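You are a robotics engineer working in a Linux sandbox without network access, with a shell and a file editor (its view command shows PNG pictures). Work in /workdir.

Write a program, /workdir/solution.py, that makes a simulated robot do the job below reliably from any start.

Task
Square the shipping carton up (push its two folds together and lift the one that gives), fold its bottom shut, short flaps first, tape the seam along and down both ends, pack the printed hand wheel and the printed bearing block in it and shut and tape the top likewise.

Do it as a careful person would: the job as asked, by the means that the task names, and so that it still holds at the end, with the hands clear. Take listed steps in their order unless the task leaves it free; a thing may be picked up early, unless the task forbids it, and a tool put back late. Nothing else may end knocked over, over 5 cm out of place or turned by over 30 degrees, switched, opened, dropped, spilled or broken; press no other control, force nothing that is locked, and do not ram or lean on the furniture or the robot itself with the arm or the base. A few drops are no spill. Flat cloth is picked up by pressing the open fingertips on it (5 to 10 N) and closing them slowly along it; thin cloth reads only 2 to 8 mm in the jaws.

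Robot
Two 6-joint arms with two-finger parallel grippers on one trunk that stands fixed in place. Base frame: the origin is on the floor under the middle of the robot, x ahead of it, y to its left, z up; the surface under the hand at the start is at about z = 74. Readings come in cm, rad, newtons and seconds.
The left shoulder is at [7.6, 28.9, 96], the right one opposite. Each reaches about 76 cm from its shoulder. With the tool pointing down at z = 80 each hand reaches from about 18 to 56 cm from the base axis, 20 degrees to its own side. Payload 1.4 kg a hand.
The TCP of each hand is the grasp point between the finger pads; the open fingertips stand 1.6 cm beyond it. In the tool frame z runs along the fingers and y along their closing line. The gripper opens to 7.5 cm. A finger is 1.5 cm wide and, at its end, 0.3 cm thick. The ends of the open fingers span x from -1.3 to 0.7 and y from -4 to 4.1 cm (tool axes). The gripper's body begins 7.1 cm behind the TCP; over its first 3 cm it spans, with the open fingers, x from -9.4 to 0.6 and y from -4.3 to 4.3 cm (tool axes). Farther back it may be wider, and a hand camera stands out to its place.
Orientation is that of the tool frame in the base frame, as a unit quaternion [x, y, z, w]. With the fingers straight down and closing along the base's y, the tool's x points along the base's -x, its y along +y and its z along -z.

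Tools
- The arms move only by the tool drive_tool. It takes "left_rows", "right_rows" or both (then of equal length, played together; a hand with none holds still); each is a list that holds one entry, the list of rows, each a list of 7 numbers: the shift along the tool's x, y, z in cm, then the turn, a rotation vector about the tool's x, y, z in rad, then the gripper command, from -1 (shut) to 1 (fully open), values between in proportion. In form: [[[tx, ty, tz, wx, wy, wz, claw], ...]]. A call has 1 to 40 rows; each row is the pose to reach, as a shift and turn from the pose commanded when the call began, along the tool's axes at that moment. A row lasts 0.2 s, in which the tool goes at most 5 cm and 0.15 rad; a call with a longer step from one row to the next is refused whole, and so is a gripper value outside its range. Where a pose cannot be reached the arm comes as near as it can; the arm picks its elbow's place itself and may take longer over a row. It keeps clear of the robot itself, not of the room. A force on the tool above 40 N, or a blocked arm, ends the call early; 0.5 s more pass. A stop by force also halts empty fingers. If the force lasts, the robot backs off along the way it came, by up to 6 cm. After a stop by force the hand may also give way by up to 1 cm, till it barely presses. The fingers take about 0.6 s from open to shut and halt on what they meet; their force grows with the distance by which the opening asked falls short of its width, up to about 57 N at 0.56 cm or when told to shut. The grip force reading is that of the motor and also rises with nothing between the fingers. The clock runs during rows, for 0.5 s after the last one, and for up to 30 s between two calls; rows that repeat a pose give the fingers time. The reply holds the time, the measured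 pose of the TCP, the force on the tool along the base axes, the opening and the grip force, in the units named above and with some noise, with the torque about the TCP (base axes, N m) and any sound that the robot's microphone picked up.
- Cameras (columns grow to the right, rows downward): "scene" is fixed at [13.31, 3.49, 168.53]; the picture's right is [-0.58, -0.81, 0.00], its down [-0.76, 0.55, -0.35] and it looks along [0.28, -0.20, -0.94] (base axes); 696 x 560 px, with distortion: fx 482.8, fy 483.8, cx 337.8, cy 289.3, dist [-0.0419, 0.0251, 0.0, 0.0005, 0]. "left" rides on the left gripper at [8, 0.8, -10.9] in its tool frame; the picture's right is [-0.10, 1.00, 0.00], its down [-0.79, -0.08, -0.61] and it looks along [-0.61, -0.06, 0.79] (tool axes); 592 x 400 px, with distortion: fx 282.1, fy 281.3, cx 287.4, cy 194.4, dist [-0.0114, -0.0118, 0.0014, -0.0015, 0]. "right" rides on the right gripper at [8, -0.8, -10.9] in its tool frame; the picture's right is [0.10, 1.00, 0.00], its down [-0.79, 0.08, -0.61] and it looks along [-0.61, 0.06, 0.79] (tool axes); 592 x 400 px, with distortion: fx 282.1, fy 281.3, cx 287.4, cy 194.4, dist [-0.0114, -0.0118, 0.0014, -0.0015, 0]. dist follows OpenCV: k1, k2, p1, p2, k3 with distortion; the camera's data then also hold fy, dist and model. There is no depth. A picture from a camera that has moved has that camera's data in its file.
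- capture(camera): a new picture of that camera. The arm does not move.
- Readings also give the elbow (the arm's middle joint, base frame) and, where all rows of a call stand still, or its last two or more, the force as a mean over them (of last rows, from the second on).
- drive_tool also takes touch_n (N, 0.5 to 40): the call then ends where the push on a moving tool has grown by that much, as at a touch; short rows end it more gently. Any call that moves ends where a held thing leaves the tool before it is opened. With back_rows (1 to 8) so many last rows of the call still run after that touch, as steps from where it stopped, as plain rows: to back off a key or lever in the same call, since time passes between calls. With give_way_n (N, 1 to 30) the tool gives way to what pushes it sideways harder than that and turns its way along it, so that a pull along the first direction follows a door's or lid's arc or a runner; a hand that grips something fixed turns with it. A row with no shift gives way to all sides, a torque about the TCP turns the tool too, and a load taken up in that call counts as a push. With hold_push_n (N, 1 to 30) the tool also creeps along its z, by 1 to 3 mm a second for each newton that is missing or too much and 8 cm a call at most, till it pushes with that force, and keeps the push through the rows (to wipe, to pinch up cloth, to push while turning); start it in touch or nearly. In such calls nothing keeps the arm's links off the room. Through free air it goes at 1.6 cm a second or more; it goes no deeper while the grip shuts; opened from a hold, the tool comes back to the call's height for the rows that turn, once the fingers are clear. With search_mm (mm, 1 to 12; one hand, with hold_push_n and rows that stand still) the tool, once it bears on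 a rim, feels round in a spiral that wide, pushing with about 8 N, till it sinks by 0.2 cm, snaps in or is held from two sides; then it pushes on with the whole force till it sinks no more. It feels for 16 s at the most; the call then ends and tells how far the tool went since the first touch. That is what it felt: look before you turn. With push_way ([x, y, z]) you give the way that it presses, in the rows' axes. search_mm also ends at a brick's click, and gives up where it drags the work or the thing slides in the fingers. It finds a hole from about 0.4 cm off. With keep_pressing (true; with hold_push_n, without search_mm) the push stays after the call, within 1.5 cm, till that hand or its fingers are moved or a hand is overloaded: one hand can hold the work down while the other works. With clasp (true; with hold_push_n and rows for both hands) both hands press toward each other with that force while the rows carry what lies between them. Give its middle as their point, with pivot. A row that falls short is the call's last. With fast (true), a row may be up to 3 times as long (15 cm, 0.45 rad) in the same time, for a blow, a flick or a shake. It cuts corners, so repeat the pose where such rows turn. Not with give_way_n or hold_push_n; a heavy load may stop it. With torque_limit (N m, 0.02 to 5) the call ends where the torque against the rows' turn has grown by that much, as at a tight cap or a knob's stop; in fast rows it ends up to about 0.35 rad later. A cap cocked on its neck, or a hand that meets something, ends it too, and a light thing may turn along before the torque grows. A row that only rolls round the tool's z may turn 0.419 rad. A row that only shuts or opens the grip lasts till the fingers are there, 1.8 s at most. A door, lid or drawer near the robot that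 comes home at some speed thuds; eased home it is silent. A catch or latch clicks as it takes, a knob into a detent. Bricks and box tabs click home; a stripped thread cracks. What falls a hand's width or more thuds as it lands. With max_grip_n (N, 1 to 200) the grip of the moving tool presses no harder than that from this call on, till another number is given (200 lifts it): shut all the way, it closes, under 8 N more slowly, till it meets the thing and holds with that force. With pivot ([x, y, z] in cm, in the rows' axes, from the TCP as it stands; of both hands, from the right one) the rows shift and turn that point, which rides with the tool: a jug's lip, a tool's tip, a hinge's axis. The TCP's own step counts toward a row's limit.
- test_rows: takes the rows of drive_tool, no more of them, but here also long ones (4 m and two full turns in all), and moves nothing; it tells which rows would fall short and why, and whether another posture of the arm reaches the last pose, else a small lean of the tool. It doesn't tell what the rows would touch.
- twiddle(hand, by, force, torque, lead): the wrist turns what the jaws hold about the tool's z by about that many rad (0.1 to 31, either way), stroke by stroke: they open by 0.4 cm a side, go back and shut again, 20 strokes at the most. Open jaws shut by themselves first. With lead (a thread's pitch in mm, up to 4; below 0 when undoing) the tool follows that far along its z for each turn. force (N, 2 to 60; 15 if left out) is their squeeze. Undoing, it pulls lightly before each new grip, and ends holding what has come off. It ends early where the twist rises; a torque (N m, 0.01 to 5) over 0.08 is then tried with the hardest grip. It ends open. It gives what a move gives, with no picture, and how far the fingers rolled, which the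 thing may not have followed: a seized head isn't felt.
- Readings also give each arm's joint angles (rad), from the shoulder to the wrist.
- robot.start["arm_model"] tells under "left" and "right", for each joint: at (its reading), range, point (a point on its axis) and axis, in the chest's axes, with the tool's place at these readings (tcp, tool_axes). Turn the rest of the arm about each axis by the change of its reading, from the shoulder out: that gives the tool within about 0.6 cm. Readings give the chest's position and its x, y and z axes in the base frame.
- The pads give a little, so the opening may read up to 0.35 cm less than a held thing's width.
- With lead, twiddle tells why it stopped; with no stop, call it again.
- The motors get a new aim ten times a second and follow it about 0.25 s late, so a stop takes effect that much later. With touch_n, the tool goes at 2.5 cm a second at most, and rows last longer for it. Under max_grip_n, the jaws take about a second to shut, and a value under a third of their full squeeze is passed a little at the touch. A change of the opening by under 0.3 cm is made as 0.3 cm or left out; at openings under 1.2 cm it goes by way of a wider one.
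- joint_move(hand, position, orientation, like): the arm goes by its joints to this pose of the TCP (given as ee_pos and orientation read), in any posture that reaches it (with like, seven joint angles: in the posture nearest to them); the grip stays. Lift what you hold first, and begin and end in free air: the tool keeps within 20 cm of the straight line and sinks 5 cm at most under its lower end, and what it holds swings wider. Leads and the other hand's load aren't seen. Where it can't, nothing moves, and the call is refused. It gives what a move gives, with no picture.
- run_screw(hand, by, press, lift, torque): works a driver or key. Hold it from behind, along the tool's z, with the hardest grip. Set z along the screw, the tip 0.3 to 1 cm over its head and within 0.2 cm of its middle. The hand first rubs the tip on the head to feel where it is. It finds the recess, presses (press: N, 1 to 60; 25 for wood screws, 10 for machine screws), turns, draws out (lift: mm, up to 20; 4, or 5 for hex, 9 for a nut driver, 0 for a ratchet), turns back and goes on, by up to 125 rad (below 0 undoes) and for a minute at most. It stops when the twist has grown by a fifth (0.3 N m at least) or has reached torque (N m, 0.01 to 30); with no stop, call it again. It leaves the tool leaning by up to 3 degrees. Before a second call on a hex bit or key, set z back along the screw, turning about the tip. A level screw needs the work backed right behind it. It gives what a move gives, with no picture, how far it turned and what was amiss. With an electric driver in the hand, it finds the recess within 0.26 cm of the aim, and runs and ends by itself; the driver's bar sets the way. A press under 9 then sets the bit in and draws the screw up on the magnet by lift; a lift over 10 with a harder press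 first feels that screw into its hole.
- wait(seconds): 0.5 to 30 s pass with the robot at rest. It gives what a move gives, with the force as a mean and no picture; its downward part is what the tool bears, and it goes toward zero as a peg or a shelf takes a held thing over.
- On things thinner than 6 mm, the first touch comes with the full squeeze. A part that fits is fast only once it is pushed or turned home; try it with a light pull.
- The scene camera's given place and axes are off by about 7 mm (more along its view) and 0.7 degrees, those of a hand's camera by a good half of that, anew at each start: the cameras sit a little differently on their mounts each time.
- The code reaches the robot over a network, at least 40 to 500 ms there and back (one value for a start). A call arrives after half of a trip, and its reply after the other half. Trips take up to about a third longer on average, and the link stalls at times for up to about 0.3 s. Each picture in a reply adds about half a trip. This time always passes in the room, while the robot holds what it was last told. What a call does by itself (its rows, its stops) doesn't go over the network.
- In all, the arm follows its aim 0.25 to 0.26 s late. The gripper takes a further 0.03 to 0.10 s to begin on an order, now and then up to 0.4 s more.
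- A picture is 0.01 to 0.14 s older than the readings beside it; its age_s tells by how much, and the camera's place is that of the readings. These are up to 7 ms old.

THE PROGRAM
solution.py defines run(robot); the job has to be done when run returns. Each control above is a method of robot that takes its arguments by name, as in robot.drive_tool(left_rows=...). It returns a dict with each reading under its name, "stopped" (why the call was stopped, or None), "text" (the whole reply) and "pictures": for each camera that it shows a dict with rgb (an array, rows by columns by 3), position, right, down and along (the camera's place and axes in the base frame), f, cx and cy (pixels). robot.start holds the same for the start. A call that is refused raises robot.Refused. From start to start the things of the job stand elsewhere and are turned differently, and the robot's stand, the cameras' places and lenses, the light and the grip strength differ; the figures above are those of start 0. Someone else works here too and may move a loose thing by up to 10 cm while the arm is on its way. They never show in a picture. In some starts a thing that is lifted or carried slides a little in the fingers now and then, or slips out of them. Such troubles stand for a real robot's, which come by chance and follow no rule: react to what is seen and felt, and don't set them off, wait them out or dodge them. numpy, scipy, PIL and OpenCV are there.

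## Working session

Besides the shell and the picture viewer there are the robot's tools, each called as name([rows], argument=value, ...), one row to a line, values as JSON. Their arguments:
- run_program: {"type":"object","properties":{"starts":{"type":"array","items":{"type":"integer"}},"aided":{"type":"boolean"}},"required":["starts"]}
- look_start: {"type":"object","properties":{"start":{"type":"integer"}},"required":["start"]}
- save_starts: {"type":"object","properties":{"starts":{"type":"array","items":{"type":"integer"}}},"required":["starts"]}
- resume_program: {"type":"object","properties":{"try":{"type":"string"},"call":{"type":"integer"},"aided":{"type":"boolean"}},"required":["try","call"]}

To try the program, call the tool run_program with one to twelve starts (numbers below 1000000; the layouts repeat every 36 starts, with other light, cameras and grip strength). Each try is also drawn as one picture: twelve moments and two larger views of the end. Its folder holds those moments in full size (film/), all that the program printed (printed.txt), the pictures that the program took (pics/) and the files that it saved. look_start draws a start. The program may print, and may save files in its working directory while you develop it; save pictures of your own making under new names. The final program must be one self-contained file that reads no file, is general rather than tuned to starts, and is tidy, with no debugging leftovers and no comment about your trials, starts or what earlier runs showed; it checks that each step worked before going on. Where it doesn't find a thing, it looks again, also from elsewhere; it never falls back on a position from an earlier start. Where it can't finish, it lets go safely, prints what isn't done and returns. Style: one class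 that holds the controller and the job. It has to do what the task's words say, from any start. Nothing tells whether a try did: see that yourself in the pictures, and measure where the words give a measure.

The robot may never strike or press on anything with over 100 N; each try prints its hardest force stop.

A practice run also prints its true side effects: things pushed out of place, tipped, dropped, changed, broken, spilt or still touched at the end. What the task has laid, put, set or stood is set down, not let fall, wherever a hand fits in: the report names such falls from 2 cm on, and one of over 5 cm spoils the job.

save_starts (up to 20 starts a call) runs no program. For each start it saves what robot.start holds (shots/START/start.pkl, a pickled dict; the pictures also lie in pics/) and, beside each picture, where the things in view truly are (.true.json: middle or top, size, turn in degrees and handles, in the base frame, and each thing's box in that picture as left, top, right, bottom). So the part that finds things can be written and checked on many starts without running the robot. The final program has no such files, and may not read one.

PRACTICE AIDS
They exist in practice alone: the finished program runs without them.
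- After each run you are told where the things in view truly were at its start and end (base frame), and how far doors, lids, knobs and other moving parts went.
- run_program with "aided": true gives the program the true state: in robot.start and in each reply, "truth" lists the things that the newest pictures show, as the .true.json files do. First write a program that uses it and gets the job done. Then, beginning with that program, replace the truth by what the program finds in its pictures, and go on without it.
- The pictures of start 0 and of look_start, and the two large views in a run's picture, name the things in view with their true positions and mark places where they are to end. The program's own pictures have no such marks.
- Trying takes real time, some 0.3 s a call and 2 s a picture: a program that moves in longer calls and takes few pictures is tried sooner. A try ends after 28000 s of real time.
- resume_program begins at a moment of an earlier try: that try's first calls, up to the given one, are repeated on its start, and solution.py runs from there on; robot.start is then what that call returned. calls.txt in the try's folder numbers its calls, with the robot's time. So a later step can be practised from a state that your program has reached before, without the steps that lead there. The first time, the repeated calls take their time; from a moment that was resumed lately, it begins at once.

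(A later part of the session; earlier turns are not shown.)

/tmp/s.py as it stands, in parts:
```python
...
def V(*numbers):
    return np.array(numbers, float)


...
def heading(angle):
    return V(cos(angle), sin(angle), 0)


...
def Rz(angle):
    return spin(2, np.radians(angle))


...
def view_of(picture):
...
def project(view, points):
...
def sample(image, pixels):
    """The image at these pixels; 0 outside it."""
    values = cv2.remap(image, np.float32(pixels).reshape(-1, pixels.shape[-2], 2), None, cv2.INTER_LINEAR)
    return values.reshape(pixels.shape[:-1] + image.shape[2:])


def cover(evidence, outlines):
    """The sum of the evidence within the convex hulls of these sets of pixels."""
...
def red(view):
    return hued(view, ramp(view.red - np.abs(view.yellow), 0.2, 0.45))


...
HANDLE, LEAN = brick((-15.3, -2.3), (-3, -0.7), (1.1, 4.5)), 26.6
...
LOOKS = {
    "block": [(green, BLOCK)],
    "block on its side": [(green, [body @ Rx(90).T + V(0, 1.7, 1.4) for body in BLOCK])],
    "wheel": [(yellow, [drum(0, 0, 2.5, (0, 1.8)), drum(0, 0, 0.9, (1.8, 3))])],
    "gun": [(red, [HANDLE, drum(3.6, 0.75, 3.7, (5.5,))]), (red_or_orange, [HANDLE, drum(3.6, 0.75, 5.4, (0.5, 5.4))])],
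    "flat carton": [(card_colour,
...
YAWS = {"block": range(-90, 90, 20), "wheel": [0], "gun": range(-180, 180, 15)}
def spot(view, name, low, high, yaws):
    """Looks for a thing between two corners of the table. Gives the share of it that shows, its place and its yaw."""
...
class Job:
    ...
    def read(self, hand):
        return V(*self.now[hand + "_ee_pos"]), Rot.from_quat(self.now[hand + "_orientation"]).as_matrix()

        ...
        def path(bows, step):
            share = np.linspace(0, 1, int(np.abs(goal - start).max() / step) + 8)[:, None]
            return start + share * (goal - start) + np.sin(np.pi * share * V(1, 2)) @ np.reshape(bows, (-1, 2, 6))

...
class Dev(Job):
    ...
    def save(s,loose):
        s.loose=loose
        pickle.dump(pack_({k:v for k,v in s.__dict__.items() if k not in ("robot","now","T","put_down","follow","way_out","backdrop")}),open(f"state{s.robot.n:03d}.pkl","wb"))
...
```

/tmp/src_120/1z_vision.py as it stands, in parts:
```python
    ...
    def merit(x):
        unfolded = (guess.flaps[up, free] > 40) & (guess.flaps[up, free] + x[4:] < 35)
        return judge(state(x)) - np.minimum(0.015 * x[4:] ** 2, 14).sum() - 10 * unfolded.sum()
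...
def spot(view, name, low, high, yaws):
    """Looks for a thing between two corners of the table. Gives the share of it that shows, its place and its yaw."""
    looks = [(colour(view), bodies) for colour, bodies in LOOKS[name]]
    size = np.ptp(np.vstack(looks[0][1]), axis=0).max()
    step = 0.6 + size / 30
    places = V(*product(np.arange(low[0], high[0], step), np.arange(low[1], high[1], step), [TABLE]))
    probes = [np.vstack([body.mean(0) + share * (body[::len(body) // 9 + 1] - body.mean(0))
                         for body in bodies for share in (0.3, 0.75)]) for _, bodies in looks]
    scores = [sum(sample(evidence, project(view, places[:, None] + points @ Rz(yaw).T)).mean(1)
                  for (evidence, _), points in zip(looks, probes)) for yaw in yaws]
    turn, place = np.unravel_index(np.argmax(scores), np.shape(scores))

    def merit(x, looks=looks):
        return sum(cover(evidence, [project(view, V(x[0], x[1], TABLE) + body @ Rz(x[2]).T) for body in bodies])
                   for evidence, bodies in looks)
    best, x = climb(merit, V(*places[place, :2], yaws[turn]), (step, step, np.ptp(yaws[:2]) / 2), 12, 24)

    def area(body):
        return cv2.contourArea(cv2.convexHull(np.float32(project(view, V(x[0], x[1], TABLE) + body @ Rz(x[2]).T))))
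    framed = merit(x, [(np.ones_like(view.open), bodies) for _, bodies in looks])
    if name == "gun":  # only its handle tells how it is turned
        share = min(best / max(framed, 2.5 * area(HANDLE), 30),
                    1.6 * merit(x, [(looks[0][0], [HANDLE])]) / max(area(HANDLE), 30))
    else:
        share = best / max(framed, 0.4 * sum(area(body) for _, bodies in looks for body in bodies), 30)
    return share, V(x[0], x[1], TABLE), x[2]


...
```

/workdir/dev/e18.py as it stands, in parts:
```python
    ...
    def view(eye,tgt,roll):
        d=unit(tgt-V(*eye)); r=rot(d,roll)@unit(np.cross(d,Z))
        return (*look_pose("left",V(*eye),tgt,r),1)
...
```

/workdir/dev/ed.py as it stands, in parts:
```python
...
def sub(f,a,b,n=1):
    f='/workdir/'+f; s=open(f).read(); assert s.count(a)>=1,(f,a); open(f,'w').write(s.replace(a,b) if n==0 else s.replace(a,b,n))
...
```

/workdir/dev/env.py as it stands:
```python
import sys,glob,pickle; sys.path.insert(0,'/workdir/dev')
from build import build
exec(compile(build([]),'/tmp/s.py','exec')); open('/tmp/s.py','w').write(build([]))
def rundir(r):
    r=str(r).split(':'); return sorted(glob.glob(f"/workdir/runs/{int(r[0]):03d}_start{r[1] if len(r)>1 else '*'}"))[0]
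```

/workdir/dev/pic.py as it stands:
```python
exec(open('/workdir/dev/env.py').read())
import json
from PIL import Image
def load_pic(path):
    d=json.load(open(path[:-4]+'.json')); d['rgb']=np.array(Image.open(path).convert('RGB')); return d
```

```bash
cd /workdir && cat src/2_ctrl.py
```

```text
class Job:
    def __init__(self, robot):
        self.robot, self.now = robot, robot.start
        self.slack = {hand: np.zeros(6) for hand in HANDS}
        self.command = {hand: self.read(hand) for hand in HANDS}
        self.width, self.adrift = {hand: 7.5 for hand in HANDS}, set()
        self.load = {hand: None for hand in HANDS}  # balls that cover what a hand holds
        self.put_down, self.way_out = {}, {}  # for a hand, how to be rid of what it holds, and how to leave the work
        self.random = np.random.default_rng(0)
        self.heard, self.trouble = "", "none"
        self.eye, self.lens_error = V(*robot.start["pictures"]["scene"]["position"]), np.zeros(4)
        self.backdrop = None  # the scene camera's first view, without the carton
        self.overhead = unit(self.eye - MIDDLE)[2] > 0.35  # else only the hands' cameras are of use
        self.edge, self.side = 20.0, 30.0  # the table's near and left edges
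        self.leaflet = Thing(V(57, 8, TABLE), 0)  # the middle of its foot
        self.carton, self.seen = None, None  # as it should lie, and as it was last seen
        self.things, self.stands = {}, {}
        self.seen_close = None  # a thing that a hand's camera has just placed better than the scene camera can
        self.gun_home, self.gun_taken = None, False
        self.packed, self.taped, self.rolled = set(), 0, False  # rolled: taped, but not yet seen to be
        self.tries, self.failed_grasps = Counter(), []
        self.jammed, self.short_folds = False, 0  # the short flaps: barred by a long one, and how often pushed in
        self.crease_height = 0.8  # of the flat carton's fold, for the fingertips
        self.trim = np.zeros(3)  # of the roller's command against its reading
        self.offset = np.zeros(3)  # of the roller's reading against the truth

    # ---------------------------------------------------------------- controller

    def read(self, hand):
        return V(*self.now[hand + "_ee_pos"]), Rot.from_quat(self.now[hand + "_orientation"]).as_matrix()

    def reading(self, hand):
        return actual(hand, self.read(hand), self.slack[hand])

    def aim(self, hand):
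        return actual(hand, self.command[hand], self.slack[hand])

    def joints(self, hand):
        """Joint angles, with the give that the motors don't read."""
        read, told = inverse(hand, self.reading(hand))[0], inverse(hand, self.aim(hand))[0]
        return read + FLEX * np.clip(read - told, -0.3, 0.3)

    def pose(self, hand):
        return forward(hand, self.joints(hand))

    def tip(self, hand):
        p, R = self.pose(hand)
        return p + R @ TIP

    def play(self, rows, **options):
        """Drives the hands through rows of (pose, opening)."""
        commands = {hand: [(nominal(hand, pose, self.slack[hand]), width) for pose, width in row]
                    for hand, row in rows.items()}
        self.heard = ""
        for first in range(0, max(map(len, rows.values())), 40):
            batch = {hand: commands[hand][first:first + 40] for hand in rows}
            call = {}
            for hand in batch:
                p0, R0 = self.command[hand]
                call[hand + "_rows"] = [[
                    [*map(float, R0.T @ (p - p0)), *map(float, Rot.from_matrix(R0.T @ R).as_rotvec()),
                     float(np.clip(width / 3.75 - 1, -1, 1))] for (p, R), width in batch[hand]]]
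            self.now = self.robot.drive_tool(**call, **options)
            self.heard += "".join(line for line in self.now["text"].split("\n") if "heard" in line)
            stop = self.now["stopped"]
            short = re.search(r"(\w+) hand out of reach.*?row (\d+).*?short by ([\d.]+) cm", self.now["text"])
            for hand in batch:
                poses = [self.command[hand]] + [pose for pose, _ in batch[hand]]
                self.command[hand], self.width[hand] = batch[hand][-1]
                if short:  # that row was the call's last
                    reached, missed = poses[int(short[2]) - 1:][:2]
                    lack = float(short[3]) / max(apart(reached, missed)[0], float(short[3]), 0.01)
                    self.command[hand] = between(missed, reached, lack * (hand == short[1]))
                    self.adrift.add(short[1])
                    if max(apart(self.command[hand], commands[hand][-1][0]) / V(3, 0.3)) > 1:
                        stop = stop or "the " + short[1] + " arm was held back"
            if stop:
                for hand in HANDS if self.now["stopped"] else batch:
                    self.command[hand] = self.read(hand)
                    self.adrift.add(hand)
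                loosed = re.search(r"row (\d+) \((\w+) hand\): the held thing left", stop)
                if not loosed or self.load[loosed[2]] is not None or self.width[loosed[2]] < 1:
                    raise Trouble(stop)
                done = first + int(loosed[1]) - 1  # open fingers have only left what they pushed
                self.follow({hand: [(*row[done][0], row[done][1])] for hand, row in rows.items()}, hold=0)
                return self.play({hand: row[done:] for hand, row in rows.items()}, **options)

    def settle(self, hand):
        """Rows count from the last command, which is only roughly known after a stop: this sets it anew."""
        p, R = self.command[hand]
        with suppress(self.robot.Refused):
            self.now = self.robot.joint_move(hand=hand, position=p.tolist(),
                                             like=list(self.now[hand + "_joint angles"]),
                                             orientation=Rot.from_matrix(R).as_quat().tolist())
            self.adrift.remove(hand)

    def follow(self, ways, speed=2.0, turn=0.11, hold=1, **options):
        """Moves the hands in step along straight lines. A way is a list of poses, each with an opening or without."""
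        last = {hand: (*self.aim(hand), self.width[hand]) for hand in ways}
        rows = {hand: [] for hand in ways}
        for stops in zip(*ways.values()):
            goal = {hand: (*stop, last[hand][2])[:3] for hand, stop in zip(ways, stops)}
            count = max(1, *[int(np.ceil(max(apart(last[hand], goal[hand]) / V(speed, turn)))) for hand in ways])
            for hand, share in product(ways, np.arange(1, count + 1) / count):
                width = last[hand][2] + share * (goal[hand][2] - last[hand][2])
                rows[hand].append((between(last[hand], goal[hand], share), width))
            last = goal
        self.play({hand: row + row[-1:] * hold for hand, row in rows.items()}, **options)

    def touch(self, hand, goal, lead=1.0):
        """Moves a hand toward a goal in short steps. Tells whether it met something after the lead, in which the
        joints' friction builds up."""
        start = self.aim(hand)
        way, length = unit(goal[0] - start[0]), np.linalg.norm(goal[0] - start[0])
        free = None
        for gone in np.arange(lead, length + 0.2, 0.35):
            self.follow({hand: [between(start, goal, gone / length)]}, speed=0.5, hold=2)
            push = -V(*self.now[hand + "_wrist_force"]) @ way
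            free = min(push, 4) if free is None else free
            if push > max(free, 0) + 3.2:
                return True
        return False

    def shifted(self, hand, shift):
        return self.aim(hand)[0] + shift, self.aim(hand)[1]

    def grip(self, width, *hands, force=200):
        self.play({hand: [(self.aim(hand), width)] * 5 for hand in hands}, max_grip_n=force)
        return min(self.now[hand + "_width"] for hand in hands)

    def wait(self, seconds):
        self.now = self.robot.wait(seconds=seconds)

    # ---------------------------------------------------------------- free moves

    def foot(self, y):
        """How far out the table is free in front of the leaflet."""
        x, middle, _ = self.leaflet.centre
        return x - 1 - sin(self.leaflet.yaw) * np.clip(y - middle, -21, 21)

    def clearance(self, hand, q, width=None, without=(), other=None):
        """Room between an arm at these joint angles and everything else; other is the other arm's joint angles."""
        middles, radii = arm_balls(hand, q, self.width[hand] if width is None else width, self.load[hand])
        x, y, z = np.moveaxis(middles, -1, 0)
        room = [np.where(x > self.edge - radii, z - TABLE, 99),
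                np.max([(self.foot(y) - x) * cos(LEAN) + (z - TABLE) * sin(LEAN), z - 101,
                        y - self.leaflet.centre[1] - 22], 0),
                np.where(np.arange(len(radii)) < 4, 99, box_distance(middles, TRUNK)),
                np.linalg.norm(middles[..., :2] - POST, axis=-1) - POST_RADIUS]
        if self.carton and "carton" not in without:
            room.append(box_distance(middles, carton_box(self.carton)))
        balls = [thing_balls(name, thing) for name, thing in self.things.items() if name not in without]
        for ball in balls:
            room.append((np.linalg.norm(middles[..., None, :] - ball[:, :3], axis=-1) - ball[:, 3]).min(-1))
        if "arm" not in without:
            second = OTHER[hand]
            there, sizes = arm_balls(second, self.joints(second) if other is None else other, self.width[second],
                                     self.load[second])
            room.append((np.linalg.norm(middles[..., None, :] - there[..., None, :, :], axis=-1) - sizes).min(-1) - 1)
        body = np.linalg.norm(middles[..., None, 12:, :] - middles[..., :6, None, :], axis=-1) - radii[:6, None]
        stretch = (x[..., 10] - 6) * np.cos(q[..., 0]) - (SIDE[hand] * y[..., 10] - 30) * np.sin(q[..., 0])
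        return np.min([(np.min(room, 0) - radii).min(-1), (body - radii[12:]).min((-1, -2)) + 1.5, stretch - 8], 0)

    def route(self, hand, start, goal, other):
        """Closely spaced joint angles from start to goal: a straight line, bowed to keep clear of everything."""
        ends = self.clearance(hand, np.array([start, goal]), other=other) - 0.2

        def path(bows, step):
            share = np.linspace(0, 1, int(np.abs(goal - start).max() / step) + 8)[:, None]
            return start + share * (goal - start) + np.sin(np.pi * share * V(1, 2)) @ np.reshape(bows, (-1, 2, 6))

        def lack(q, margin, growth):
            need = np.min([room + growth * np.abs(q - end).max(-1) for room, end in zip(ends, (start, goal))], 0)
            beyond = np.maximum(LOW + 0.01 - q, q - HIGH + 0.01).max(-1)
            short = np.minimum(need, margin) - self.clearance(hand, q, other=other)
            return np.maximum(short, 0) + 30 * np.maximum(beyond, 0)

        def cost(bows):
            q = path(bows, 0.12)
            middles = arm_balls(hand, q, self.width[hand], self.load[hand])[0][..., 12:, :]
            length = np.linalg.norm(np.diff(middles, axis=1), axis=-1).sum(1).mean(-1)
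            return length + 0.5 * middles[..., -1, 2].max(1) + 8 * (lack(q, 3, 15) ** 2).sum(1)

        def slope(bows):
            costs = cost(bows + np.vstack([np.zeros(12), 0.005 * np.eye(12)]))
            return costs[0], (costs[1:] - costs[0]) / 0.005
        if lack(path(np.zeros(12), 0.04), 3, 15).max() < 0.3:
            return path(np.zeros(12), 0.04)[0]
        for spread, margin in ((0, 2), (0.2, 2), (0.35, 1.2), (0.5, 1.2), (0.35, 0.3), (0.7, 0.3), (0.7, 0)):
            tries = self.random.normal(0, spread, (60 if spread else 1, 12)) * np.repeat((1, 0.4), 6)
            bows = minimize(slope, tries[np.argmin(cost(tries))], jac=True, method="L-BFGS-B", options={"maxfun": 25}).x
            if lack(path(bows, 0.04), margin, 3 * margin).max() < 0.3:
                return np.clip(path(bows, 0.04)[0], LOW, HIGH)
        raise Trouble("there is no free way for the " + hand + " arm")

    def travel(self, goals, speed=4.0):
        """Takes the hands through free air to their goals: poses, each with an opening or without."""
        if any(inverse(hand, goal)[1] < 0 for hand, goal in goals.items()):
            raise Trouble("a pose is out of reach")
        at = {hand: np.clip(inverse(hand, self.aim(hand))[0], LOW + 0.01, HIGH - 0.01) for hand in HANDS}
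        ends = {hand: inverse(hand, goal)[0] for hand, goal in goals.items()}
        order = sorted(goals, key=lambda hand: -min(3, self.clearance(hand, ends[hand], other=at[OTHER[hand]])))
        rows, steps = {}, {}
        for hand in order:
            q = self.route(hand, at[hand], ends[hand], at[OTHER[hand]])
            at[hand] = ends[hand]
            poses = list(zip(*forward(hand, q)))
            effort = np.cumsum([0] + [max(apart(a, b) / V(speed, speed / 32)) + 1e-9 for a, b in zip(poses, poses[1:])])
            marks = np.linspace(0, effort[-1], int(effort[-1]) + 2)[1:]
            steps[hand] = np.column_stack([np.interp(marks, effort, joint) for joint in q.T])
        count = max(map(len, steps.values()))
        padded = {hand: np.vstack([q] + [q[-1:]] * (count - len(q))) for hand, q in steps.items()}
        together = len(goals) == 2 and self.clearance("left", padded["left"], other=padded["right"]).min() >= min(
            2, self.clearance("left", padded["left"][[0, -1]], other=padded["right"][[0, -1]]).min() - 0.3)
        for hand in order:
            rows[hand] = [(pose, self.width[hand])
                          for pose in zip(*forward(hand, (padded if together else steps)[hand]))]
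            rows[hand] += [(rows[hand][-1][0], (*goals[hand], self.width[hand])[2])]
        for group in [order] if together else [[hand] for hand in order]:
            self.play({hand: rows[hand] for hand in group})
        for hand in sorted(self.adrift & set(goals)):
            self.settle(hand)

    def ease(self, hand, poses, width=None, without=("carton", "arm")):
        """How well an arm gets to these poses: at 1 it has room to spare, under 0 it can't."""
        solved = [inverse(hand, pose) for pose in poses]
        reach = min(room for _, room in solved) / 0.15
        if reach < 0:
            return reach - 1
        return min(reach, (self.clearance(hand, np.array([q for q, _ in solved]), width, without).min() + 0.8) / 0.8, 1)

    def best_pair(self, options, width):
        """Of several ways for each hand, the two that the arms can best go at the same time."""
        rated = [[(self.ease(hand, way, width), way,
                   arm_balls(hand, [inverse(hand, pose)[0] for pose in way], width)[0][:, :16])
                  for way in options[hand]] for hand in HANDS]

        def merit(pair):
            (ease, _, left), (other_ease, _, right) = pair
            room = (np.linalg.norm(left[:, :, None] - right[:, None], axis=-1) - RADII[:16, None] - RADII[:16]).min()
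            return 2 * min(ease, other_ease, room / 2 - 0.5) + 0.1 * (ease + other_ease)
        return {hand: way for hand, (_, way, _) in zip(HANDS, max(product(*rated), key=merit))}

    def give_room(self, hand):
        """Takes the other arm out of this one's way."""
        other = OTHER[hand]
        if SIDE[other] * self.aim(other)[0][1] < 35:
            self.travel({other: (V(30, 48 * SIDE[other], 97), Rz(35 * SIDE[other]) @ DOWN)})

    def withdraw(self, hand):
        """Draws a hand straight back from what it touches. Fingers leave the way they point, or upward."""
        if hand in self.way_out:
            self.way_out.pop(hand)()
        if self.clearance(hand, self.joints(hand)) > 3:
            return
        p, R = self.reading(hand)
        self.follow({hand: [(p, R)]}, hold=0)
        if self.load[hand] is None and self.now[hand + "_grasp_force"] > 5 and self.now[hand + "_width"] > 0.1:
            self.grip(4, hand)
        ways = [unit(up * Z - R[:, 2]) for up in (0, 0.5, 1, 3)]
        if self.load[hand] is not None and len(self.load[hand]) > 1:
            ways = [Z] + [unit(heading(angle) + up * Z) for angle in range(0, 360, 45) for up in (0.2, 1)]
        options = []
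        for way, length in product(ways, (4, 8, 12, 17)):
            solved = [inverse(hand, (p + share * length * way, R)) for share in (0.3, 0.6, 1)]
            if min(reach for _, reach in solved) > 0:
                room = np.minimum(self.clearance(hand, np.array([q for q, _ in solved])), 3.5)
                options.append((room @ (0.1, 0.1, 1) - length / 30, (p + length * way, R)))
        if options:
            self.follow({hand: [top_rated(options)[1]]}, speed=1.2)
```

```bash
cd /workdir && cat > dev/e64.py <<'EOF'
exec(open('/workdir/dev/pic.py').read())
def shares(v,pl,y):
    out=[]
    for col,bodies in LOOKS['gun']:
        o=[project(v,pl+b@Rz(y).T) for b in bodies]; out.append((cover(col(v),o),cover(np.ones_like(v.open),o)))
    a=cv2.contourArea(cv2.convexHull(np.float32(project(v,pl+HANDLE@Rz(y).T))))
    h=cover(red(v),[project(v,pl+HANDLE@Rz(y).T)])/max(a,30)
    return (out[0][0]+out[1][0])/max(out[0][1]+out[1][1],2.5*a,30), out[0][0]/max(out[0][1],1.2*a,30), h
fs=sorted(glob.glob('/workdir/runs/120_start305/pics/*.png'))
for f in [fs[0]]+fs[-32:]:
    v=view_of(load_pic(f)); s,pl,y=spot(v,'gun',(16,-80),(82,36),YAWS['gun'])
    print(f.split('/')[-1],round(s,2),np.round(pl[:2],1),round(y),np.round(shares(v,pl,y),2))
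EOF
python3 dev/e64.py; tail -5 runs/120_start305/printed.txt
```

```text
000_left.png 0.0 [17.3 17.1] 7 [ 0.  -0.1  0. ]
416_right.png 0.35 [ 25.2 -68.4] -159 [0.3 0.2 0.8]
421_scene.png -0.59 [ 41.9 -60.3] 21 [ 0.1  0.3 -0.4]
431_scene.png -1.1 [25.9 17.1] 164 [ 0.4 -0.6 -0.7]
434_scene.png 0.43 [ 40.9 -56.9] 40 [0.4 0.8 0.6]
438_right.png 0.04 [ 31.6 -73.1] -132 [0.  0.4 0.6]
439_scene.png 0.39 [ 40.9 -56.9] 40 [0.4 0.7 0.6]
442_right.png 0.34 [ 42.2 -57.8] 43 [0.7 0.5 0.2]
443_scene.png 0.44 [ 40.9 -57. ] 40 [0.4 0.8 0.6]
446_right.png 0.43 [ 41.5 -57.5] 45 [0.5 0.5 0.3]
447_scene.png -0.89 [56.4 45.8] -113 [ 0.5 -0.4 -0.6]
450_right.png 0.0 [ 46.2 -58. ] 104 [0.7 0.3 0. ]
451_scene.png 0.44 [ 40.9 -57. ] 40 [0.4 0.8 0.6]
454_scene.png 0.44 [ 40.9 -57. ] 40 [0.4 0.8 0.6]
456_scene.png 0.45 [ 40.9 -56.9] 39 [0.5 0.8 0.6]
459_right.png 0.04 [ 31.5 -73.2] -132 [0.  0.4 0.5]
460_scene.png 0.37 [ 40.9 -57. ] 40 [0.4 0.7 0.6]
463_right.png 0.37 [ 42.2 -57.8] 43 [0.8 0.5 0.2]
464_scene.png 0.45 [ 40.9 -57. ] 39 [0.5 0.8 0.6]
467_right.png 0.38 [ 41.6 -57.4] 44 [0.5 0.5 0.2]
468_scene.png -0.6 [57.  40.4] 96 [ 0.5 -0.4 -0.4]
471_right.png 0.04 [ 47.  -57.5] 119 [0.8 0.5 0. ]
472_scene.png 0.44 [ 40.9 -57. ] 40 [0.4 0.8 0.6]
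475_scene.png 0.44 [ 40.9 -56.9] 40 [0.4 0.8 0.6]
477_scene.png 0.45 [ 40.9 -57. ] 40 [0.5 0.8 0.6]
480_right.png 0.05 [ 31.7 -73.2] -131 [0.1 0.4 0.6]
481_scene.png 0.39 [ 40.9 -57. ] 39 [0.4 0.7 0.6]
484_right.png 0.34 [ 42.2 -57.7] 43 [0.7 0.5 0.2]
485_scene.png 0.44 [ 40.9 -57. ] 39 [0.4 0.8 0.6]
488_right.png 0.36 [ 41.6 -57.5] 44 [0.5 0.5 0.2]
489_scene.png -0.62 [56.9 40.2] 96 [ 0.5 -0.4 -0.4]
492_right.png 0.0 [ 42.8 -57.8] 49 [0.3 0.1 0. ]
493_scene.png 0.45 [ 41.  -56.9] 39 [0.5 0.8 0.6]
Not done: could not tape the top nor do what comes after it. Last trouble: the gun is not to be seen
```

View /workdir/runs/120_start305/pics/434_scene.png

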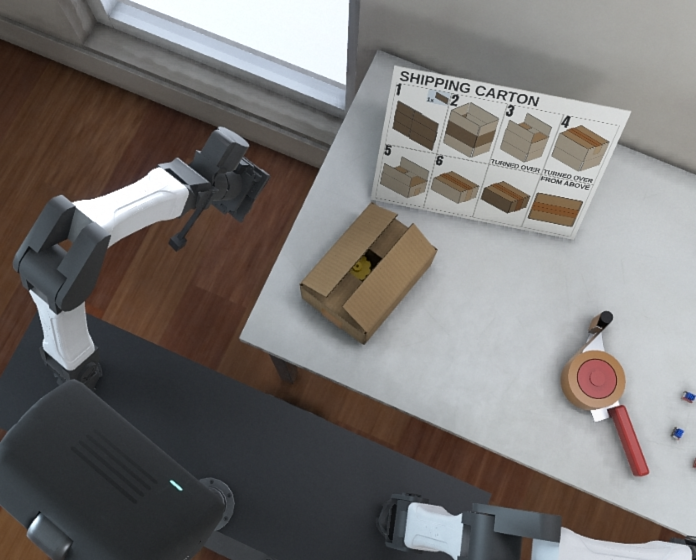

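```bash
cd /workdir && cat > dev/e65.py <<'EOF'
exec(open('/workdir/dev/pic.py').read())
rows=[]
for d in sorted(glob.glob('/workdir/runs/120_start*')+glob.glob('/workdir/runs/11[124]_start*')):
    fs=sorted(glob.glob(d+'/pics/*scene.png'))
    for f in fs[1:3]:
        v=view_of(load_pic(f)); s,pl,y=spot(v,'gun',(16,-80),(82,36),YAWS['gun'])
        ring=np.array([pl+Rz(y)@(V(3.6,0.75,5.4)+4.6*heading(a)) for a in range(0,360,15)])
        px=project(v,ring)[None]
        r,ye,b=(np.median(sample(np.float32(t),px)) for t in (v.red,v.yellow,v.bright))
        hub=project(v,np.array([pl+Rz(y)@(V(3.6,0.75,5.5)+2.5*heading(a)) for a in range(0,360,15)]))[None]
        print(f[14:],'share %.2f'%s,'ring red %.2f yel %.2f br %.2f  2r+y %.2f'%(r,ye,b,2*r+ye),'hub red %.2f yel %.2f'%tuple(np.median(sample(np.float32(t),hub)) for t in (v.red,v.yellow)))
        break
EOF
python3 dev/e65.py
```

```text
111_start124/pics/002_scene.png share 0.83 ring red 0.37 yel 0.66 br -0.55  2r+y 1.40 hub red 0.92 yel 0.07
111_start129/pics/002_scene.png share 0.81 ring red 0.39 yel 0.65 br -0.52  2r+y 1.43 hub red 0.95 yel 0.08
111_start130/pics/002_scene.png share 0.71 ring red 0.40 yel 0.72 br -0.47  2r+y 1.52 hub red 0.97 yel 0.06
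111_start131/pics/002_scene.png share 0.79 ring red 0.36 yel 0.71 br -0.30  2r+y 1.43 hub red 0.89 yel 0.06
111_start132/pics/002_scene.png share 0.71 ring red 0.39 yel 0.64 br -0.40  2r+y 1.42 hub red 0.90 yel 0.09
111_start133/pics/002_scene.png share 0.70 ring red 0.37 yel 0.70 br -0.41  2r+y 1.43 hub red 0.90 yel 0.07
111_start134/pics/002_scene.png share 0.80 ring red 0.40 yel 0.70 br -0.54  2r+y 1.51 hub red 0.96 yel 0.07
111_start135/pics/002_scene.png share 0.83 ring red 0.39 yel 0.62 br -0.58  2r+y 1.39 hub red 0.91 yel 0.05
111_start136/pics/002_scene.png share 0.78 ring red 0.36 yel 0.51 br -0.46  2r+y 1.24 hub red 0.84 yel 0.06
111_start137/pics/002_scene.png share 0.83 ring red 0.37 yel 0.56 br -0.55  2r+y 1.30 hub red 0.84 yel 0.04
111_start138/pics/002_scene.png share 0.85 ring red 0.42 yel 0.71 br -0.58  2r+y 1.54 hub red 1.01 yel 0.06
111_start139/pics/002_scene.png share 0.74 ring red 0.39 yel 0.68 br -0.48  2r+y 1.46 hub red 0.96 yel 0.07
112_start132/pics/002_scene.png share 0.71 ring red 0.39 yel 0.64 br -0.40  2r+y 1.42 hub red 0.90 yel 0.09
112_start140/pics/002_scene.png share 0.72 ring red 0.39 yel 0.72 br -0.47  2r+y 1.51 hub red 0.94 yel 0.07
112_start141/pics/002_scene.png share 0.81 ring red 0.41 yel 0.74 br -0.60  2r+y 1.55 hub red 1.02 yel 0.09
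112_start142/pics/002_scene.png share 0.80 ring red 0.40 yel 0.64 br -0.57  2r+y 1.45 hub red 0.96 yel 0.05
112_start143/pics/002_scene.png share 0.79 ring red 0.39 yel 0.69 br -0.65  2r+y 1.47 hub red 1.00 yel 0.11
112_start144/pics/002_scene.png share 0.80 ring red 0.41 yel 0.69 br -0.65  2r+y 1.50 hub red 0.96 yel 0.06
112_start145/pics/002_scene.png share 0.84 ring red 0.41 yel 0.71 br -0.62  2r+y 1.53 hub red 1.01 yel 0.09
112_start146/pics/002_scene.png share 0.73 ring red 0.37 yel 0.54 br -0.50  2r+y 1.28 hub red 0.82 yel 0.02
112_start147/pics/002_scene.png share 0.73 ring red 0.40 yel 0.72 br -0.44  2r+y 1.51 hub red 0.93 yel 0.07
112_start148/pics/002_scene.png share 0.76 ring red 0.39 yel 0.63 br -0.55  2r+y 1.41 hub red 0.94 yel 0.03
112_start149/pics/002_scene.png share 0.74 ring red 0.41 yel 0.69 br -0.54  2r+y 1.50 hub red 0.96 yel 0.06
112_start150/pics/002_scene.png share 0.73 ring red 0.37 yel 0.58 br -0.57  2r+y 1.33 hub red 0.87 yel 0.06
114_start101/pics/002_scene.png share 0.75 ring red 0.40 yel 0.69 br -0.56  2r+y 1.48 hub red 0.95 yel 0.06
114_start105/pics/041_scene.png share 0.28 ring red 0.37 yel 0.23 br -0.46  2r+y 0.96 hub red 0.51 yel 0.19
114_start108/pics/002_scene.png share 0.55 ring red 0.38 yel 0.68 br -0.61  2r+y 1.45 hub red 0.95 yel 0.07
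114_start151/pics/002_scene.png share 0.77 ring red 0.40 yel 0.66 br -0.56  2r+y 1.46 hub red 0.95 yel 0.06
114_start152/pics/002_scene.png share 0.81 ring red 0.40 yel 0.69 br -0.68  2r+y 1.49 hub red 1.01 yel 0.09
114_start153/pics/002_scene.png share 0.75 ring red 0.40 yel 0.69 br -0.50  2r+y 1.49 hub red 0.94 yel 0.04
114_start176/pics/002_scene.png share 0.82 ring red 0.39 yel 0.77 br -0.48  2r+y 1.56 hub red 1.00 yel 0.07
114_start179/pics/002_scene.png share 0.73 ring red 0.37 yel 0.75 br -0.47  2r+y 1.49 hub red 0.99 yel 0.07
114_start195/pics/002_scene.png share -0.61 ring red 0.41 yel 0.29 br -1.20  2r+y 1.12 hub red 0.42 yel 0.29
114_start197/pics/002_scene.png share 0.56 ring red 0.38 yel 0.66 br -0.59  2r+y 1.43 hub red 0.95 yel 0.08
120_start300/pics/002_scene.png share 0.76 ring red 0.36 yel 0.46 br -0.46  2r+y 1.17 hub red 0.77 yel 0.05
120_start301/pics/002_scene.png share 0.74 ring red 0.39 yel 0.66 br -0.48  2r+y 1.45 hub red 0.95 yel 0.06
120_start302/pics/002_scene.png share 0.73 ring red 0.37 yel 0.45 br -0.49  2r+y 1.19 hub red 0.80 yel -0.01
120_start303/pics/002_scene.png share 0.81 ring red 0.39 yel 0.65 br -0.49  2r+y 1.44 hub red 0.91 yel 0.04
120_start304/pics/002_scene.png share 0.79 ring red 0.38 yel 0.61 br -0.46  2r+y 1.37 hub red 0.87 yel 0.03
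120_start305/pics/002_scene.png share 0.66 ring red 0.34 yel 0.51 br -0.37  2r+y 1.19 hub red 0.76 yel 0.01
120_start306/pics/002_scene.png share 0.74 ring red 0.38 yel 0.59 br -0.51  2r+y 1.35 hub red 0.91 yel 0.03
120_start307/pics/002_scene.png share 0.76 ring red 0.39 yel 0.65 br -0.52  2r+y 1.43 hub red 0.92 yel 0.05
120_start308/pics/002_scene.png share 0.76 ring red 0.36 yel 0.53 br -0.46  2r+y 1.26 hub red 0.85 yel 0.06
120_start309/pics/002_scene.png share 0.74 ring red 0.34 yel 0.40 br -0.48  2r+y 1.08 hub red 0.78 yel -0.01
120_start310/pics/002_scene.png share 0.67 ring red 0.32 yel 0.42 br -0.42  2r+y 1.06 hub red 0.66 yel 0.03
120_start311/pics/003_scene.png share 0.74 ring red 0.39 yel 0.63 br -0.54  2r+y 1.41 hub red 0.93 yel 0.05
```

```bash
cd /workdir && cat > dev/e66.py <<'EOF'
exec(open('/workdir/dev/pic.py').read())
for f in ['002','434','443']:
    f='/workdir/runs/120_start305/pics/%s_scene.png'%f
    v=view_of(load_pic(f)); s,pl,y=spot(v,'gun',(16,-80),(82,36),YAWS['gun'])
    ring=np.array([pl+Rz(y)@(V(3.6,0.75,5.4)+4.6*heading(a)) for a in range(0,360,15)])
    px=project(v,ring)[None]
    print(f,s,pl,y)
    print(np.round([sample(np.float32(t),px)[0] for t in (v.red,v.yellow,v.bright)],2))
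im=np.hstack([np.array(Image.open(f).convert('RGB'))[290:490,520:690]]+[np.uint8(np.dstack([127+127*c(v)[290:490,520:690]]*3)) for c in (red,red_or_orange)])
im=cv2.resize(im,None,fx=3,fy=3)
for (c,bodies),k in zip(LOOKS['gun'],(1,2)):
    for b in bodies:
        h=cv2.convexHull(np.int32(3*(project(v,pl+b@Rz(y).T)-(520,290))+(k*170*3,0))); cv2.polylines(im,[h],True,(255,0,0),1)
Image.fromarray(im).save('/tmp/a.png')
EOF
python3 dev/e66.py
```

```text
/workdir/runs/120_start305/pics/002_scene.png 0.6614642931846985 [ 48.2 -58.9  74. ] 12.78710745688385
[[ 0.4  0.4  0.3  0.3  0.3  0.3  0.3  0.3  0.3  0.3  0.3  0.3  0.3  0.3  0.3  0.3  0.3  0.3  0.3  0.3  0.4  0.4  0.4  0.4]
 [ 0.6  0.6  0.5  0.5  0.5  0.5  0.4  0.4  0.4  0.4  0.4  0.4  0.4  0.4  0.4  0.5  0.5  0.5  0.5  0.6  0.6  0.6  0.6  0.6]
 [-0.4 -0.4 -0.4 -0.4 -0.4 -0.4 -0.3 -0.3 -0.3 -0.3 -0.3 -0.3 -0.3 -0.3 -0.3 -0.3 -0.3 -0.4 -0.4 -0.4 -0.4 -0.4 -0.4 -0.4]]
/workdir/runs/120_start305/pics/434_scene.png 0.4262927663653704 [ 40.9 -56.9  74. ] 39.6509542984514
[[ 0.3  0.3  0.3  0.3  0.2  0.2  0.2  0.2  0.2  0.2  0.2  0.2  0.2  0.2  0.2  0.3  0.3  0.3  0.3  0.3  0.3  0.3  0.3  0.3]
 [ 0.3  0.3  0.3  0.3  0.3  0.2  0.2  0.2  0.2  0.2  0.2  0.2  0.2  0.2  0.3  0.3  0.3  0.3  0.4  0.4  0.4  0.4  0.4  0.4]
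 [-0.3 -0.3 -0.3 -0.3 -0.2 -0.2 -0.2 -0.2 -0.2 -0.2 -0.2 -0.2 -0.2 -0.2 -0.2 -0.3 -0.3 -0.3 -0.3 -0.3 -0.3 -0.3 -0.3 -0.3]]
/workdir/runs/120_start305/pics/443_scene.png 0.44183872588121453 [ 40.9 -57.   74. ] 40.02312935852345
[[ 0.3  0.3  0.3  0.3  0.2  0.2  0.2  0.2  0.2  0.2  0.2  0.2  0.2  0.2  0.2  0.3  0.3  0.3  0.3  0.3  0.3  0.3  0.3  0.3]
 [ 0.4  0.3  0.3  0.3  0.3  0.2  0.2  0.2  0.2  0.2  0.2  0.2  0.2  0.2  0.3  0.3  0.3  0.4  0.4  0.4  0.4  0.4  0.4  0.4]
 [-0.2 -0.2 -0.2 -0.2 -0.2 -0.1 -0.1 -0.1 -0.1 -0.1 -0.1 -0.1 -0.1 -0.2 -0.2 -0.2 -0.2 -0.2 -0.2 -0.3 -0.3 -0.3 -0.3 -0.2]]
```

View /tmp/a.png

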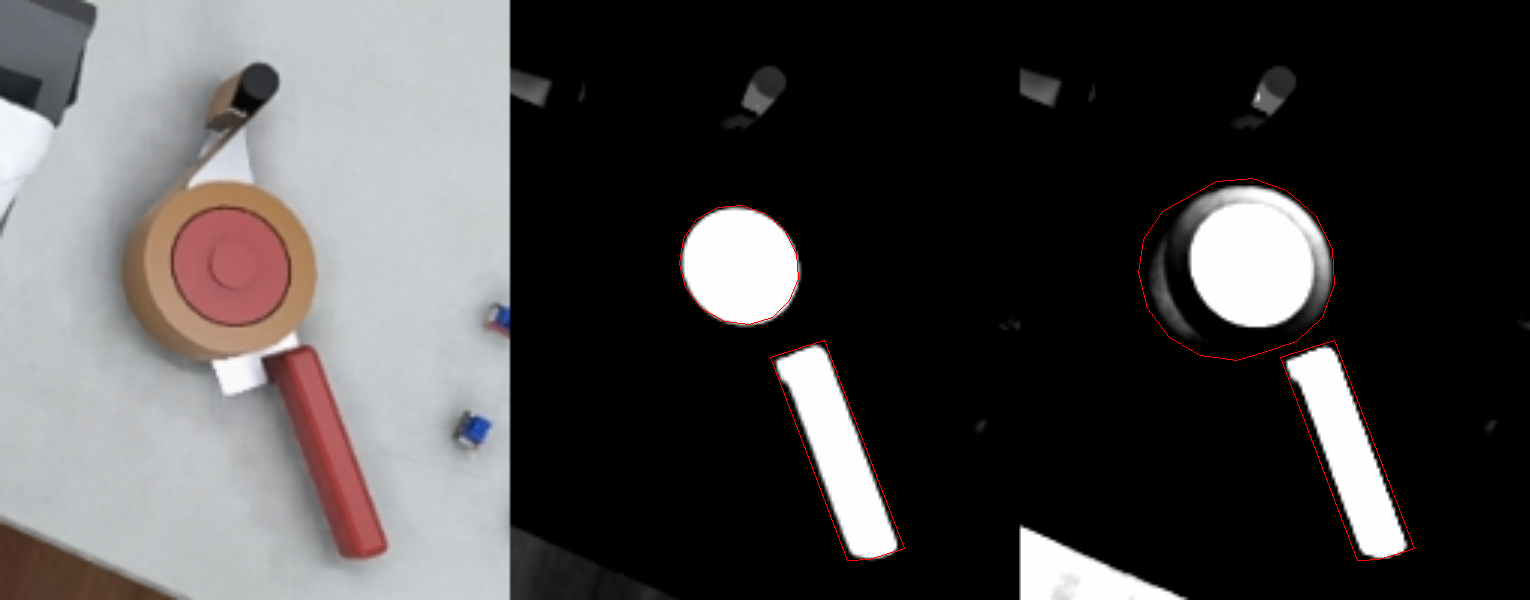

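```bash
cd /workdir && cat dev/ed.py | head -40 && python3 - <<'EOF'
import sys; sys.path.insert(0,'dev')
from ed import *
sub('src/1z_vision.py','''    framed = merit(x, [(np.ones_like(view.open), bodies) for _, bodies in looks])
    if name == "gun":  # only its handle tells how it is turned
        share = min(best / max(framed, 2.5 * area(HANDLE), 30),
                    1.6 * merit(x, [(looks[0][0], [HANDLE])]) / max(area(HANDLE), 30))
    else:
        share = best / max(framed, 0.4 * sum(area(body) for _, bodies in looks for body in bodies), 30)
''','''    framed = [merit(x, [(np.ones_like(view.open), bodies)]) for _, bodies in looks]
    if name == "gun":  # a sheen may pale its roll, and only its handle tells how it is turned
        whole = best / max(sum(framed), 2.5 * area(HANDLE), 30)
        red_parts = merit(x, looks[:1]) / max(framed[0], 1.2 * area(HANDLE), 30)
        share = min(max(whole, red_parts - 0.15), 1.6 * merit(x, [(looks[0][0], [HANDLE])]) / max(area(HANDLE), 30))
    else:
        share = best / max(sum(framed), 0.4 * sum(area(body) for _, bodies in looks for body in bodies), 30)
''')
EOF
python3 dev/e64.py | head -12; ls runs/114_start176 | head -30; ls runs/104_start114 | head
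```

```text
import re
def sub(f,a,b,n=1):
    f='/workdir/'+f; s=open(f).read(); assert s.count(a)>=1,(f,a); open(f,'w').write(s.replace(a,b) if n==0 else s.replace(a,b,n))
def meth(f,name,new):
    """replace a method (with its decorator) by new text"""
    f='/workdir/'+f; s=open(f).read()
    m=re.search(r"^(    @\w+\n)?    def "+name+r"\(.*?(?=^    def |^    @|^    # ----|^class |^def |\Z)",s,re.S|re.M); assert m,(f,name)
    open(f,'w').write(s[:m.start()]+(new.strip('\n')+"\n\n" if new.strip() else "")+s[m.end():])
def rsub(f,a,b):
    """replace text, whatever its line breaks and indents"""
    f='/workdir/'+f; s=open(f).read(); p=r"\s+".join(map(re.escape,a.split())); m=re.search(p,s); assert m,(f,a)
    open(f,'w').write(s[:m.start()]+b+s[m.end():])
000_left.png 0.0 [17.3 17.1] 7 [ 0.  -0.1  0. ]
416_right.png 0.35 [ 25.2 -68.4] -159 [0.3 0.2 0.8]
421_scene.png -0.59 [ 41.9 -60.3] 21 [ 0.1  0.3 -0.4]
431_scene.png -1.1 [25.9 17.1] 164 [ 0.4 -0.6 -0.7]
434_scene.png 0.61 [ 40.9 -56.9] 40 [0.4 0.8 0.6]
438_right.png 0.26 [ 31.6 -73.1] -132 [0.  0.4 0.6]
439_scene.png 0.58 [ 40.9 -56.9] 40 [0.4 0.7 0.6]
442_right.png 0.34 [ 42.2 -57.8] 43 [0.7 0.5 0.2]
443_scene.png 0.61 [ 40.9 -57. ] 40 [0.4 0.8 0.6]
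446_right.png 0.43 [ 41.5 -57.5] 45 [0.5 0.5 0.3]
447_scene.png -0.89 [56.4 45.8] -113 [ 0.5 -0.4 -0.6]
450_right.png 0.0 [ 46.2 -58. ] 104 [0.7 0.3 0. ]
calls.txt
cap002_scene.pkl
cap005_left.pkl
cap008_left.pkl
cap011_left.pkl
cap015_right.pkl
cap018_right.pkl
cap021_right.pkl
cap022_scene.pkl
cap024_scene.pkl
cap025_scene.pkl
cap027_left.pkl
cap036_left.pkl
cap045_scene.pkl
cap049_scene.pkl
cap051_scene.pkl
cap088_scene.pkl
cap090_scene.pkl
cap098_scene.pkl
cap100_scene.pkl
cap107_scene.pkl
cap109_scene.pkl
cap120_scene.pkl
cap122_scene.pkl
cap127_scene.pkl
cap130_scene.pkl
cap137_scene.pkl
cap139_scene.pkl
cap156_scene.pkl
cap158_right.pkl
calls.txt
cap002_scene.pkl
cap005_scene.pkl
cap008_scene.pkl
cap010_scene.pkl
cap011_scene.pkl
cap013_left.pkl
cap022_left.pkl
cap031_scene.pkl
cap035_scene.pkl
```

```bash
cd /workdir && cat dev/cp.py; cat dev/lg.py; tail -40 runs/114_start176/log.txt | cut -c1-220
```

```text
#!/usr/bin/env python3
# cp.py run[:start] name... : montage of cap pickles (number) or film frames (fN)
import sys,glob,cv2,pickle,numpy as np
r=sys.argv[1].split(':'); d=sorted(glob.glob(f"/workdir/runs/{int(r[0]):03d}_start{r[1] if len(r)>1 else '*'}"))[0]
def get(i):
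    if i[0]=='f': return cv2.imread(sorted(glob.glob(d+'/film/*'))[int(i[1:])])
    f=sorted(glob.glob(d+'/cap*.pkl'))[-1] if i=='last' else glob.glob(d+f'/cap{int(i):03d}_*.pkl')[0]
    return pickle.load(open(f,'rb'))['pic']['rgb'][...,::-1]
ims=[get(i) for i in sys.argv[2:]]
W=560 if len(ims)>1 else 700
ims=[cv2.resize(np.clip(i*1.25,0,255).astype('u1'),(W,int(W*i.shape[0]/i.shape[1])),interpolation=cv2.INTER_AREA) for i in ims]
H=max(i.shape[0] for i in ims); ims=[cv2.copyMakeBorder(i,0,H-i.shape[0],0,0,0) for i in ims]
if len(ims)%2 and len(ims)>1: ims.append(ims[0]*0)
cv2.imwrite('/tmp/a.png',np.vstack([np.hstack(ims[i:i+2]) for i in range(0,len(ims),2)]))
#!/usr/bin/env python3
# lg.py run [start] first last : compact log of steps
import sys,glob,re
a=sys.argv[1:]; r=a[0].split(':'); d=sorted(glob.glob(f"/workdir/runs/{int(r[0]):03d}_start{r[1] if len(r)>1 else '*'}"))[0]
lo,hi=(int(a[1]),int(a[2] if len(a)>2 and a[2].isdigit() else a[1])) if len(a)>1 and a[1].isdigit() else (0,99)
k=-1; last=None; out=[]
for l in open(d+'/log.txt'):
    l=re.sub(r'\s+',' ',l.strip()).replace('[ ','[').replace(' ]',']').replace('drive ','').replace('. ',' ').replace('.]',']')
    m=re.match(r'# STEP (\d+)',l)
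    if m: k=int(m[1])
    if not lo<=k<=hi: continue
    if l.startswith('c=['):
        if l!=last and 'n' not in a: out[-1]+='  | '+l[2:].replace('tilt=0 ','').replace('up=','').replace('fl=','').replace('yaw=','y')
        last=l
    elif 'captu' in l: out.append('cap')
    else: out.append(re.sub(r't=\S+ ','',l).replace(' w0.0',''))
for l in out:
    if l=='cap' or ('n' in a and l[0]!='#' and 'STOP' not in l) or ('r' in a and not (l[0]=='#' or 'STOP' in l)) or ('c' in a and l[0]=='#' and 'STEP' not in l): continue
    print(l[:230])
[230] drive t=635.2 r8 [ 26.8 -42.2  98. ] F[-0.2 -0.8  1.2] w7.5 
        c=[43.3 -7.6 86.4] up=-t yaw=157 tilt=0 sh=88 fl=53 94 53 94|1 -0 - 0
[231] captu t=None 
        c=[43.3 -7.6 86.4] up=-t yaw=157 tilt=0 sh=88 fl=53 94 53 94|1 -0 - 0
[232] drive t=637.9 r4 [ 25.4 -35.3 101.9] F[ 0.1 -0.2 -0.9] w7.5 
        c=[43.3 -7.6 86.4] up=-t yaw=157 tilt=0 sh=88 fl=53 94 53 94|1 -0 - 0
[233] wait t=639.2 
        c=[43.3 -7.6 86.4] up=-t yaw=157 tilt=0 sh=88 fl=53 94 53 94|1 -0 - 0
[234] captu t=None 
        c=[43.3 -7.6 86.4] up=-t yaw=157 tilt=0 sh=88 fl=53 94 53 94|1 -0 - 0
[235] captu t=None 
        c=[43.3 -7.6 86.4] up=-t yaw=157 tilt=0 sh=88 fl=53 94 53 94|1 -0 - 0
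[236] drive t=642.6 r4 [ 32. -30. 102.] F[-3.8  0.  -1.5] w7.5 
        c=[43.3 -7.6 86.4] up=-t yaw=157 tilt=0 sh=88 fl=53 94 53 94|1 -0 1 0
[237] wait t=643.9 
        c=[43.3 -7.6 86.4] up=-t yaw=157 tilt=0 sh=88 fl=53 94 53 94|1 -0 1 0
[238] captu t=None 
        c=[43.3 -7.6 86.4] up=-t yaw=157 tilt=0 sh=88 fl=53 94 53 94|1 -0 1 0
[239] captu t=None 
        c=[43.3 -7.6 86.4] up=-t yaw=157 tilt=0 sh=88 fl=53 94 53 94|1 -0 1 0
[240] drive t=647.6 r6 [ 28.6 -43.3 102. ] F[-0.6  1.2  0.1] w7.5 
        c=[43.3 -7.6 86.4] up=-t yaw=157 tilt=0 sh=88 fl=53 94 53 94|1 - - -
[241] wait t=648.9 
        c=[43.3 -7.6 86.4] up=-t yaw=157 tilt=0 sh=88 fl=53 94 53 94|1 - - -
[242] captu t=None 
        c=[43.3 -7.6 86.4] up=-t yaw=157 tilt=0 sh=88 fl=53 94 53 94|1 - - -
[243] captu t=None 
        c=[43.3 -7.6 86.4] up=-t yaw=157 tilt=0 sh=88 fl=53 94 53 94|1 - - -
[244] drive t=653.0 r8 [ 25.3 -24.8 102. ] F[1.6 0.8 0.9] w7.5 
        c=[43.3 -7.6 86.4] up=-t yaw=157 tilt=0 sh=88 fl=53 94 53 94|1 -0 1 0
[245] wait t=654.3 
        c=[43.3 -7.6 86.4] up=-t yaw=157 tilt=0 sh=88 fl=53 94 53 94|1 -0 1 0
[246] captu t=None 
        c=[43.3 -7.6 86.4] up=-t yaw=157 tilt=0 sh=88 fl=53 94 53 94|1 -0 1 0
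[247] captu t=None 
        c=[43.3 -7.6 86.4] up=-t yaw=157 tilt=0 sh=88 fl=53 94 53 94|1 -0 1 0
  # T10 tape the bottom @247: the gun is not to be seen find_missing
  # LOOSE
[248] wait t=657.9 
        c=[43.3 -7.6 86.4] up=-t yaw=157 tilt=0 sh=88 fl=53 94 53 94|1 -0 1 0
```

```bash
cd /workdir && ls runs/114_start176/cap*.pkl | tail -42 | xargs -n1 basename | tr '\n' ' '; python3 dev/lg.py 114:176 10 10 n | head -30; python3 dev/cp.py 114:176 192 199 f10 f11 2>&1 | tail -1
```

```text
cap109_scene.pkl cap120_scene.pkl cap122_scene.pkl cap127_scene.pkl cap130_scene.pkl cap137_scene.pkl cap139_scene.pkl cap156_scene.pkl cap158_right.pkl cap165_scene.pkl cap168_right.pkl cap173_scene.pkl cap188_scene.pkl cap189_scene.pkl cap194_right.pkl cap195_scene.pkl cap198_right.pkl cap199_scene.pkl cap202_right.pkl cap203_scene.pkl cap206_right.pkl cap207_scene.pkl cap209_scene.pkl cap211_scene.pkl cap214_right.pkl cap215_scene.pkl cap218_right.pkl cap219_scene.pkl cap222_right.pkl cap223_scene.pkl cap226_right.pkl cap227_scene.pkl cap229_scene.pkl cap231_scene.pkl cap234_right.pkl cap235_scene.pkl cap238_right.pkl cap239_scene.pkl cap242_right.pkl cap243_scene.pkl cap246_right.pkl cap247_scene.pkl # STEP 10 tape the bottom call 165
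# CLOSE gun [39.9 -47.8 76.9] 25 [-0.1 -0.1 0]
# ROLL [7.5 -6 3.2] 86 [0 0 0] read [7.7 -5.9 3.3] true~ [7.5 -6 3.5] off [0 0 0]
# ROLL [7.5 -6 1.2] 86 [-0 -0 -3.5] read [7.2 -6.1 1.1] true~ [7 -6.3 1.2] off [0 0 0]
# FEEL [0 0 -0.1]
[183] r6 [58.9 -13.3 110.6] F[0.6 0.7 0.4] heard: thud STOP stopped in row 6 (right hand): the held thing left the tool; the commanded pose is now the measured one
# T10 tape the bottom @183: stopped in row 6 (right hand): the held thing left the tool; the commanded tape>feel_for_carton>roll>roll
# LOOSE
# SEEN c=[43.3 -7.5 86.6] up=-t yaw=157 tilsh=87 fl=51 89 54 86|0 0 0 0 mis0.05 ERR [-0 0.1] 0 sh-1
# T10 tape the bottom @207: the gun is not to be seen find_missing
# LOOSE
# SEEN c=[43.2 -7.6 86.6] up=-t yaw=158 tilsh=87 fl=52 89 50 86|0 0 0 0 mis0.04 ERR [-0.1 0.1] 1 sh-0
# T10 tape the bottom @227: the gun is not to be seen find_missing
# LOOSE
# SEEN c=[43.2 -7.5 86.6] up=-t yaw=158 tilsh=87 fl=51 89 51 86|0 0 0 0 mis0.05 ERR [-0.1 0.1] 1 sh-1
# T10 tape the bottom @247: the gun is not to be seen find_missing
# LOOSE
IndexError: list index out of range
```

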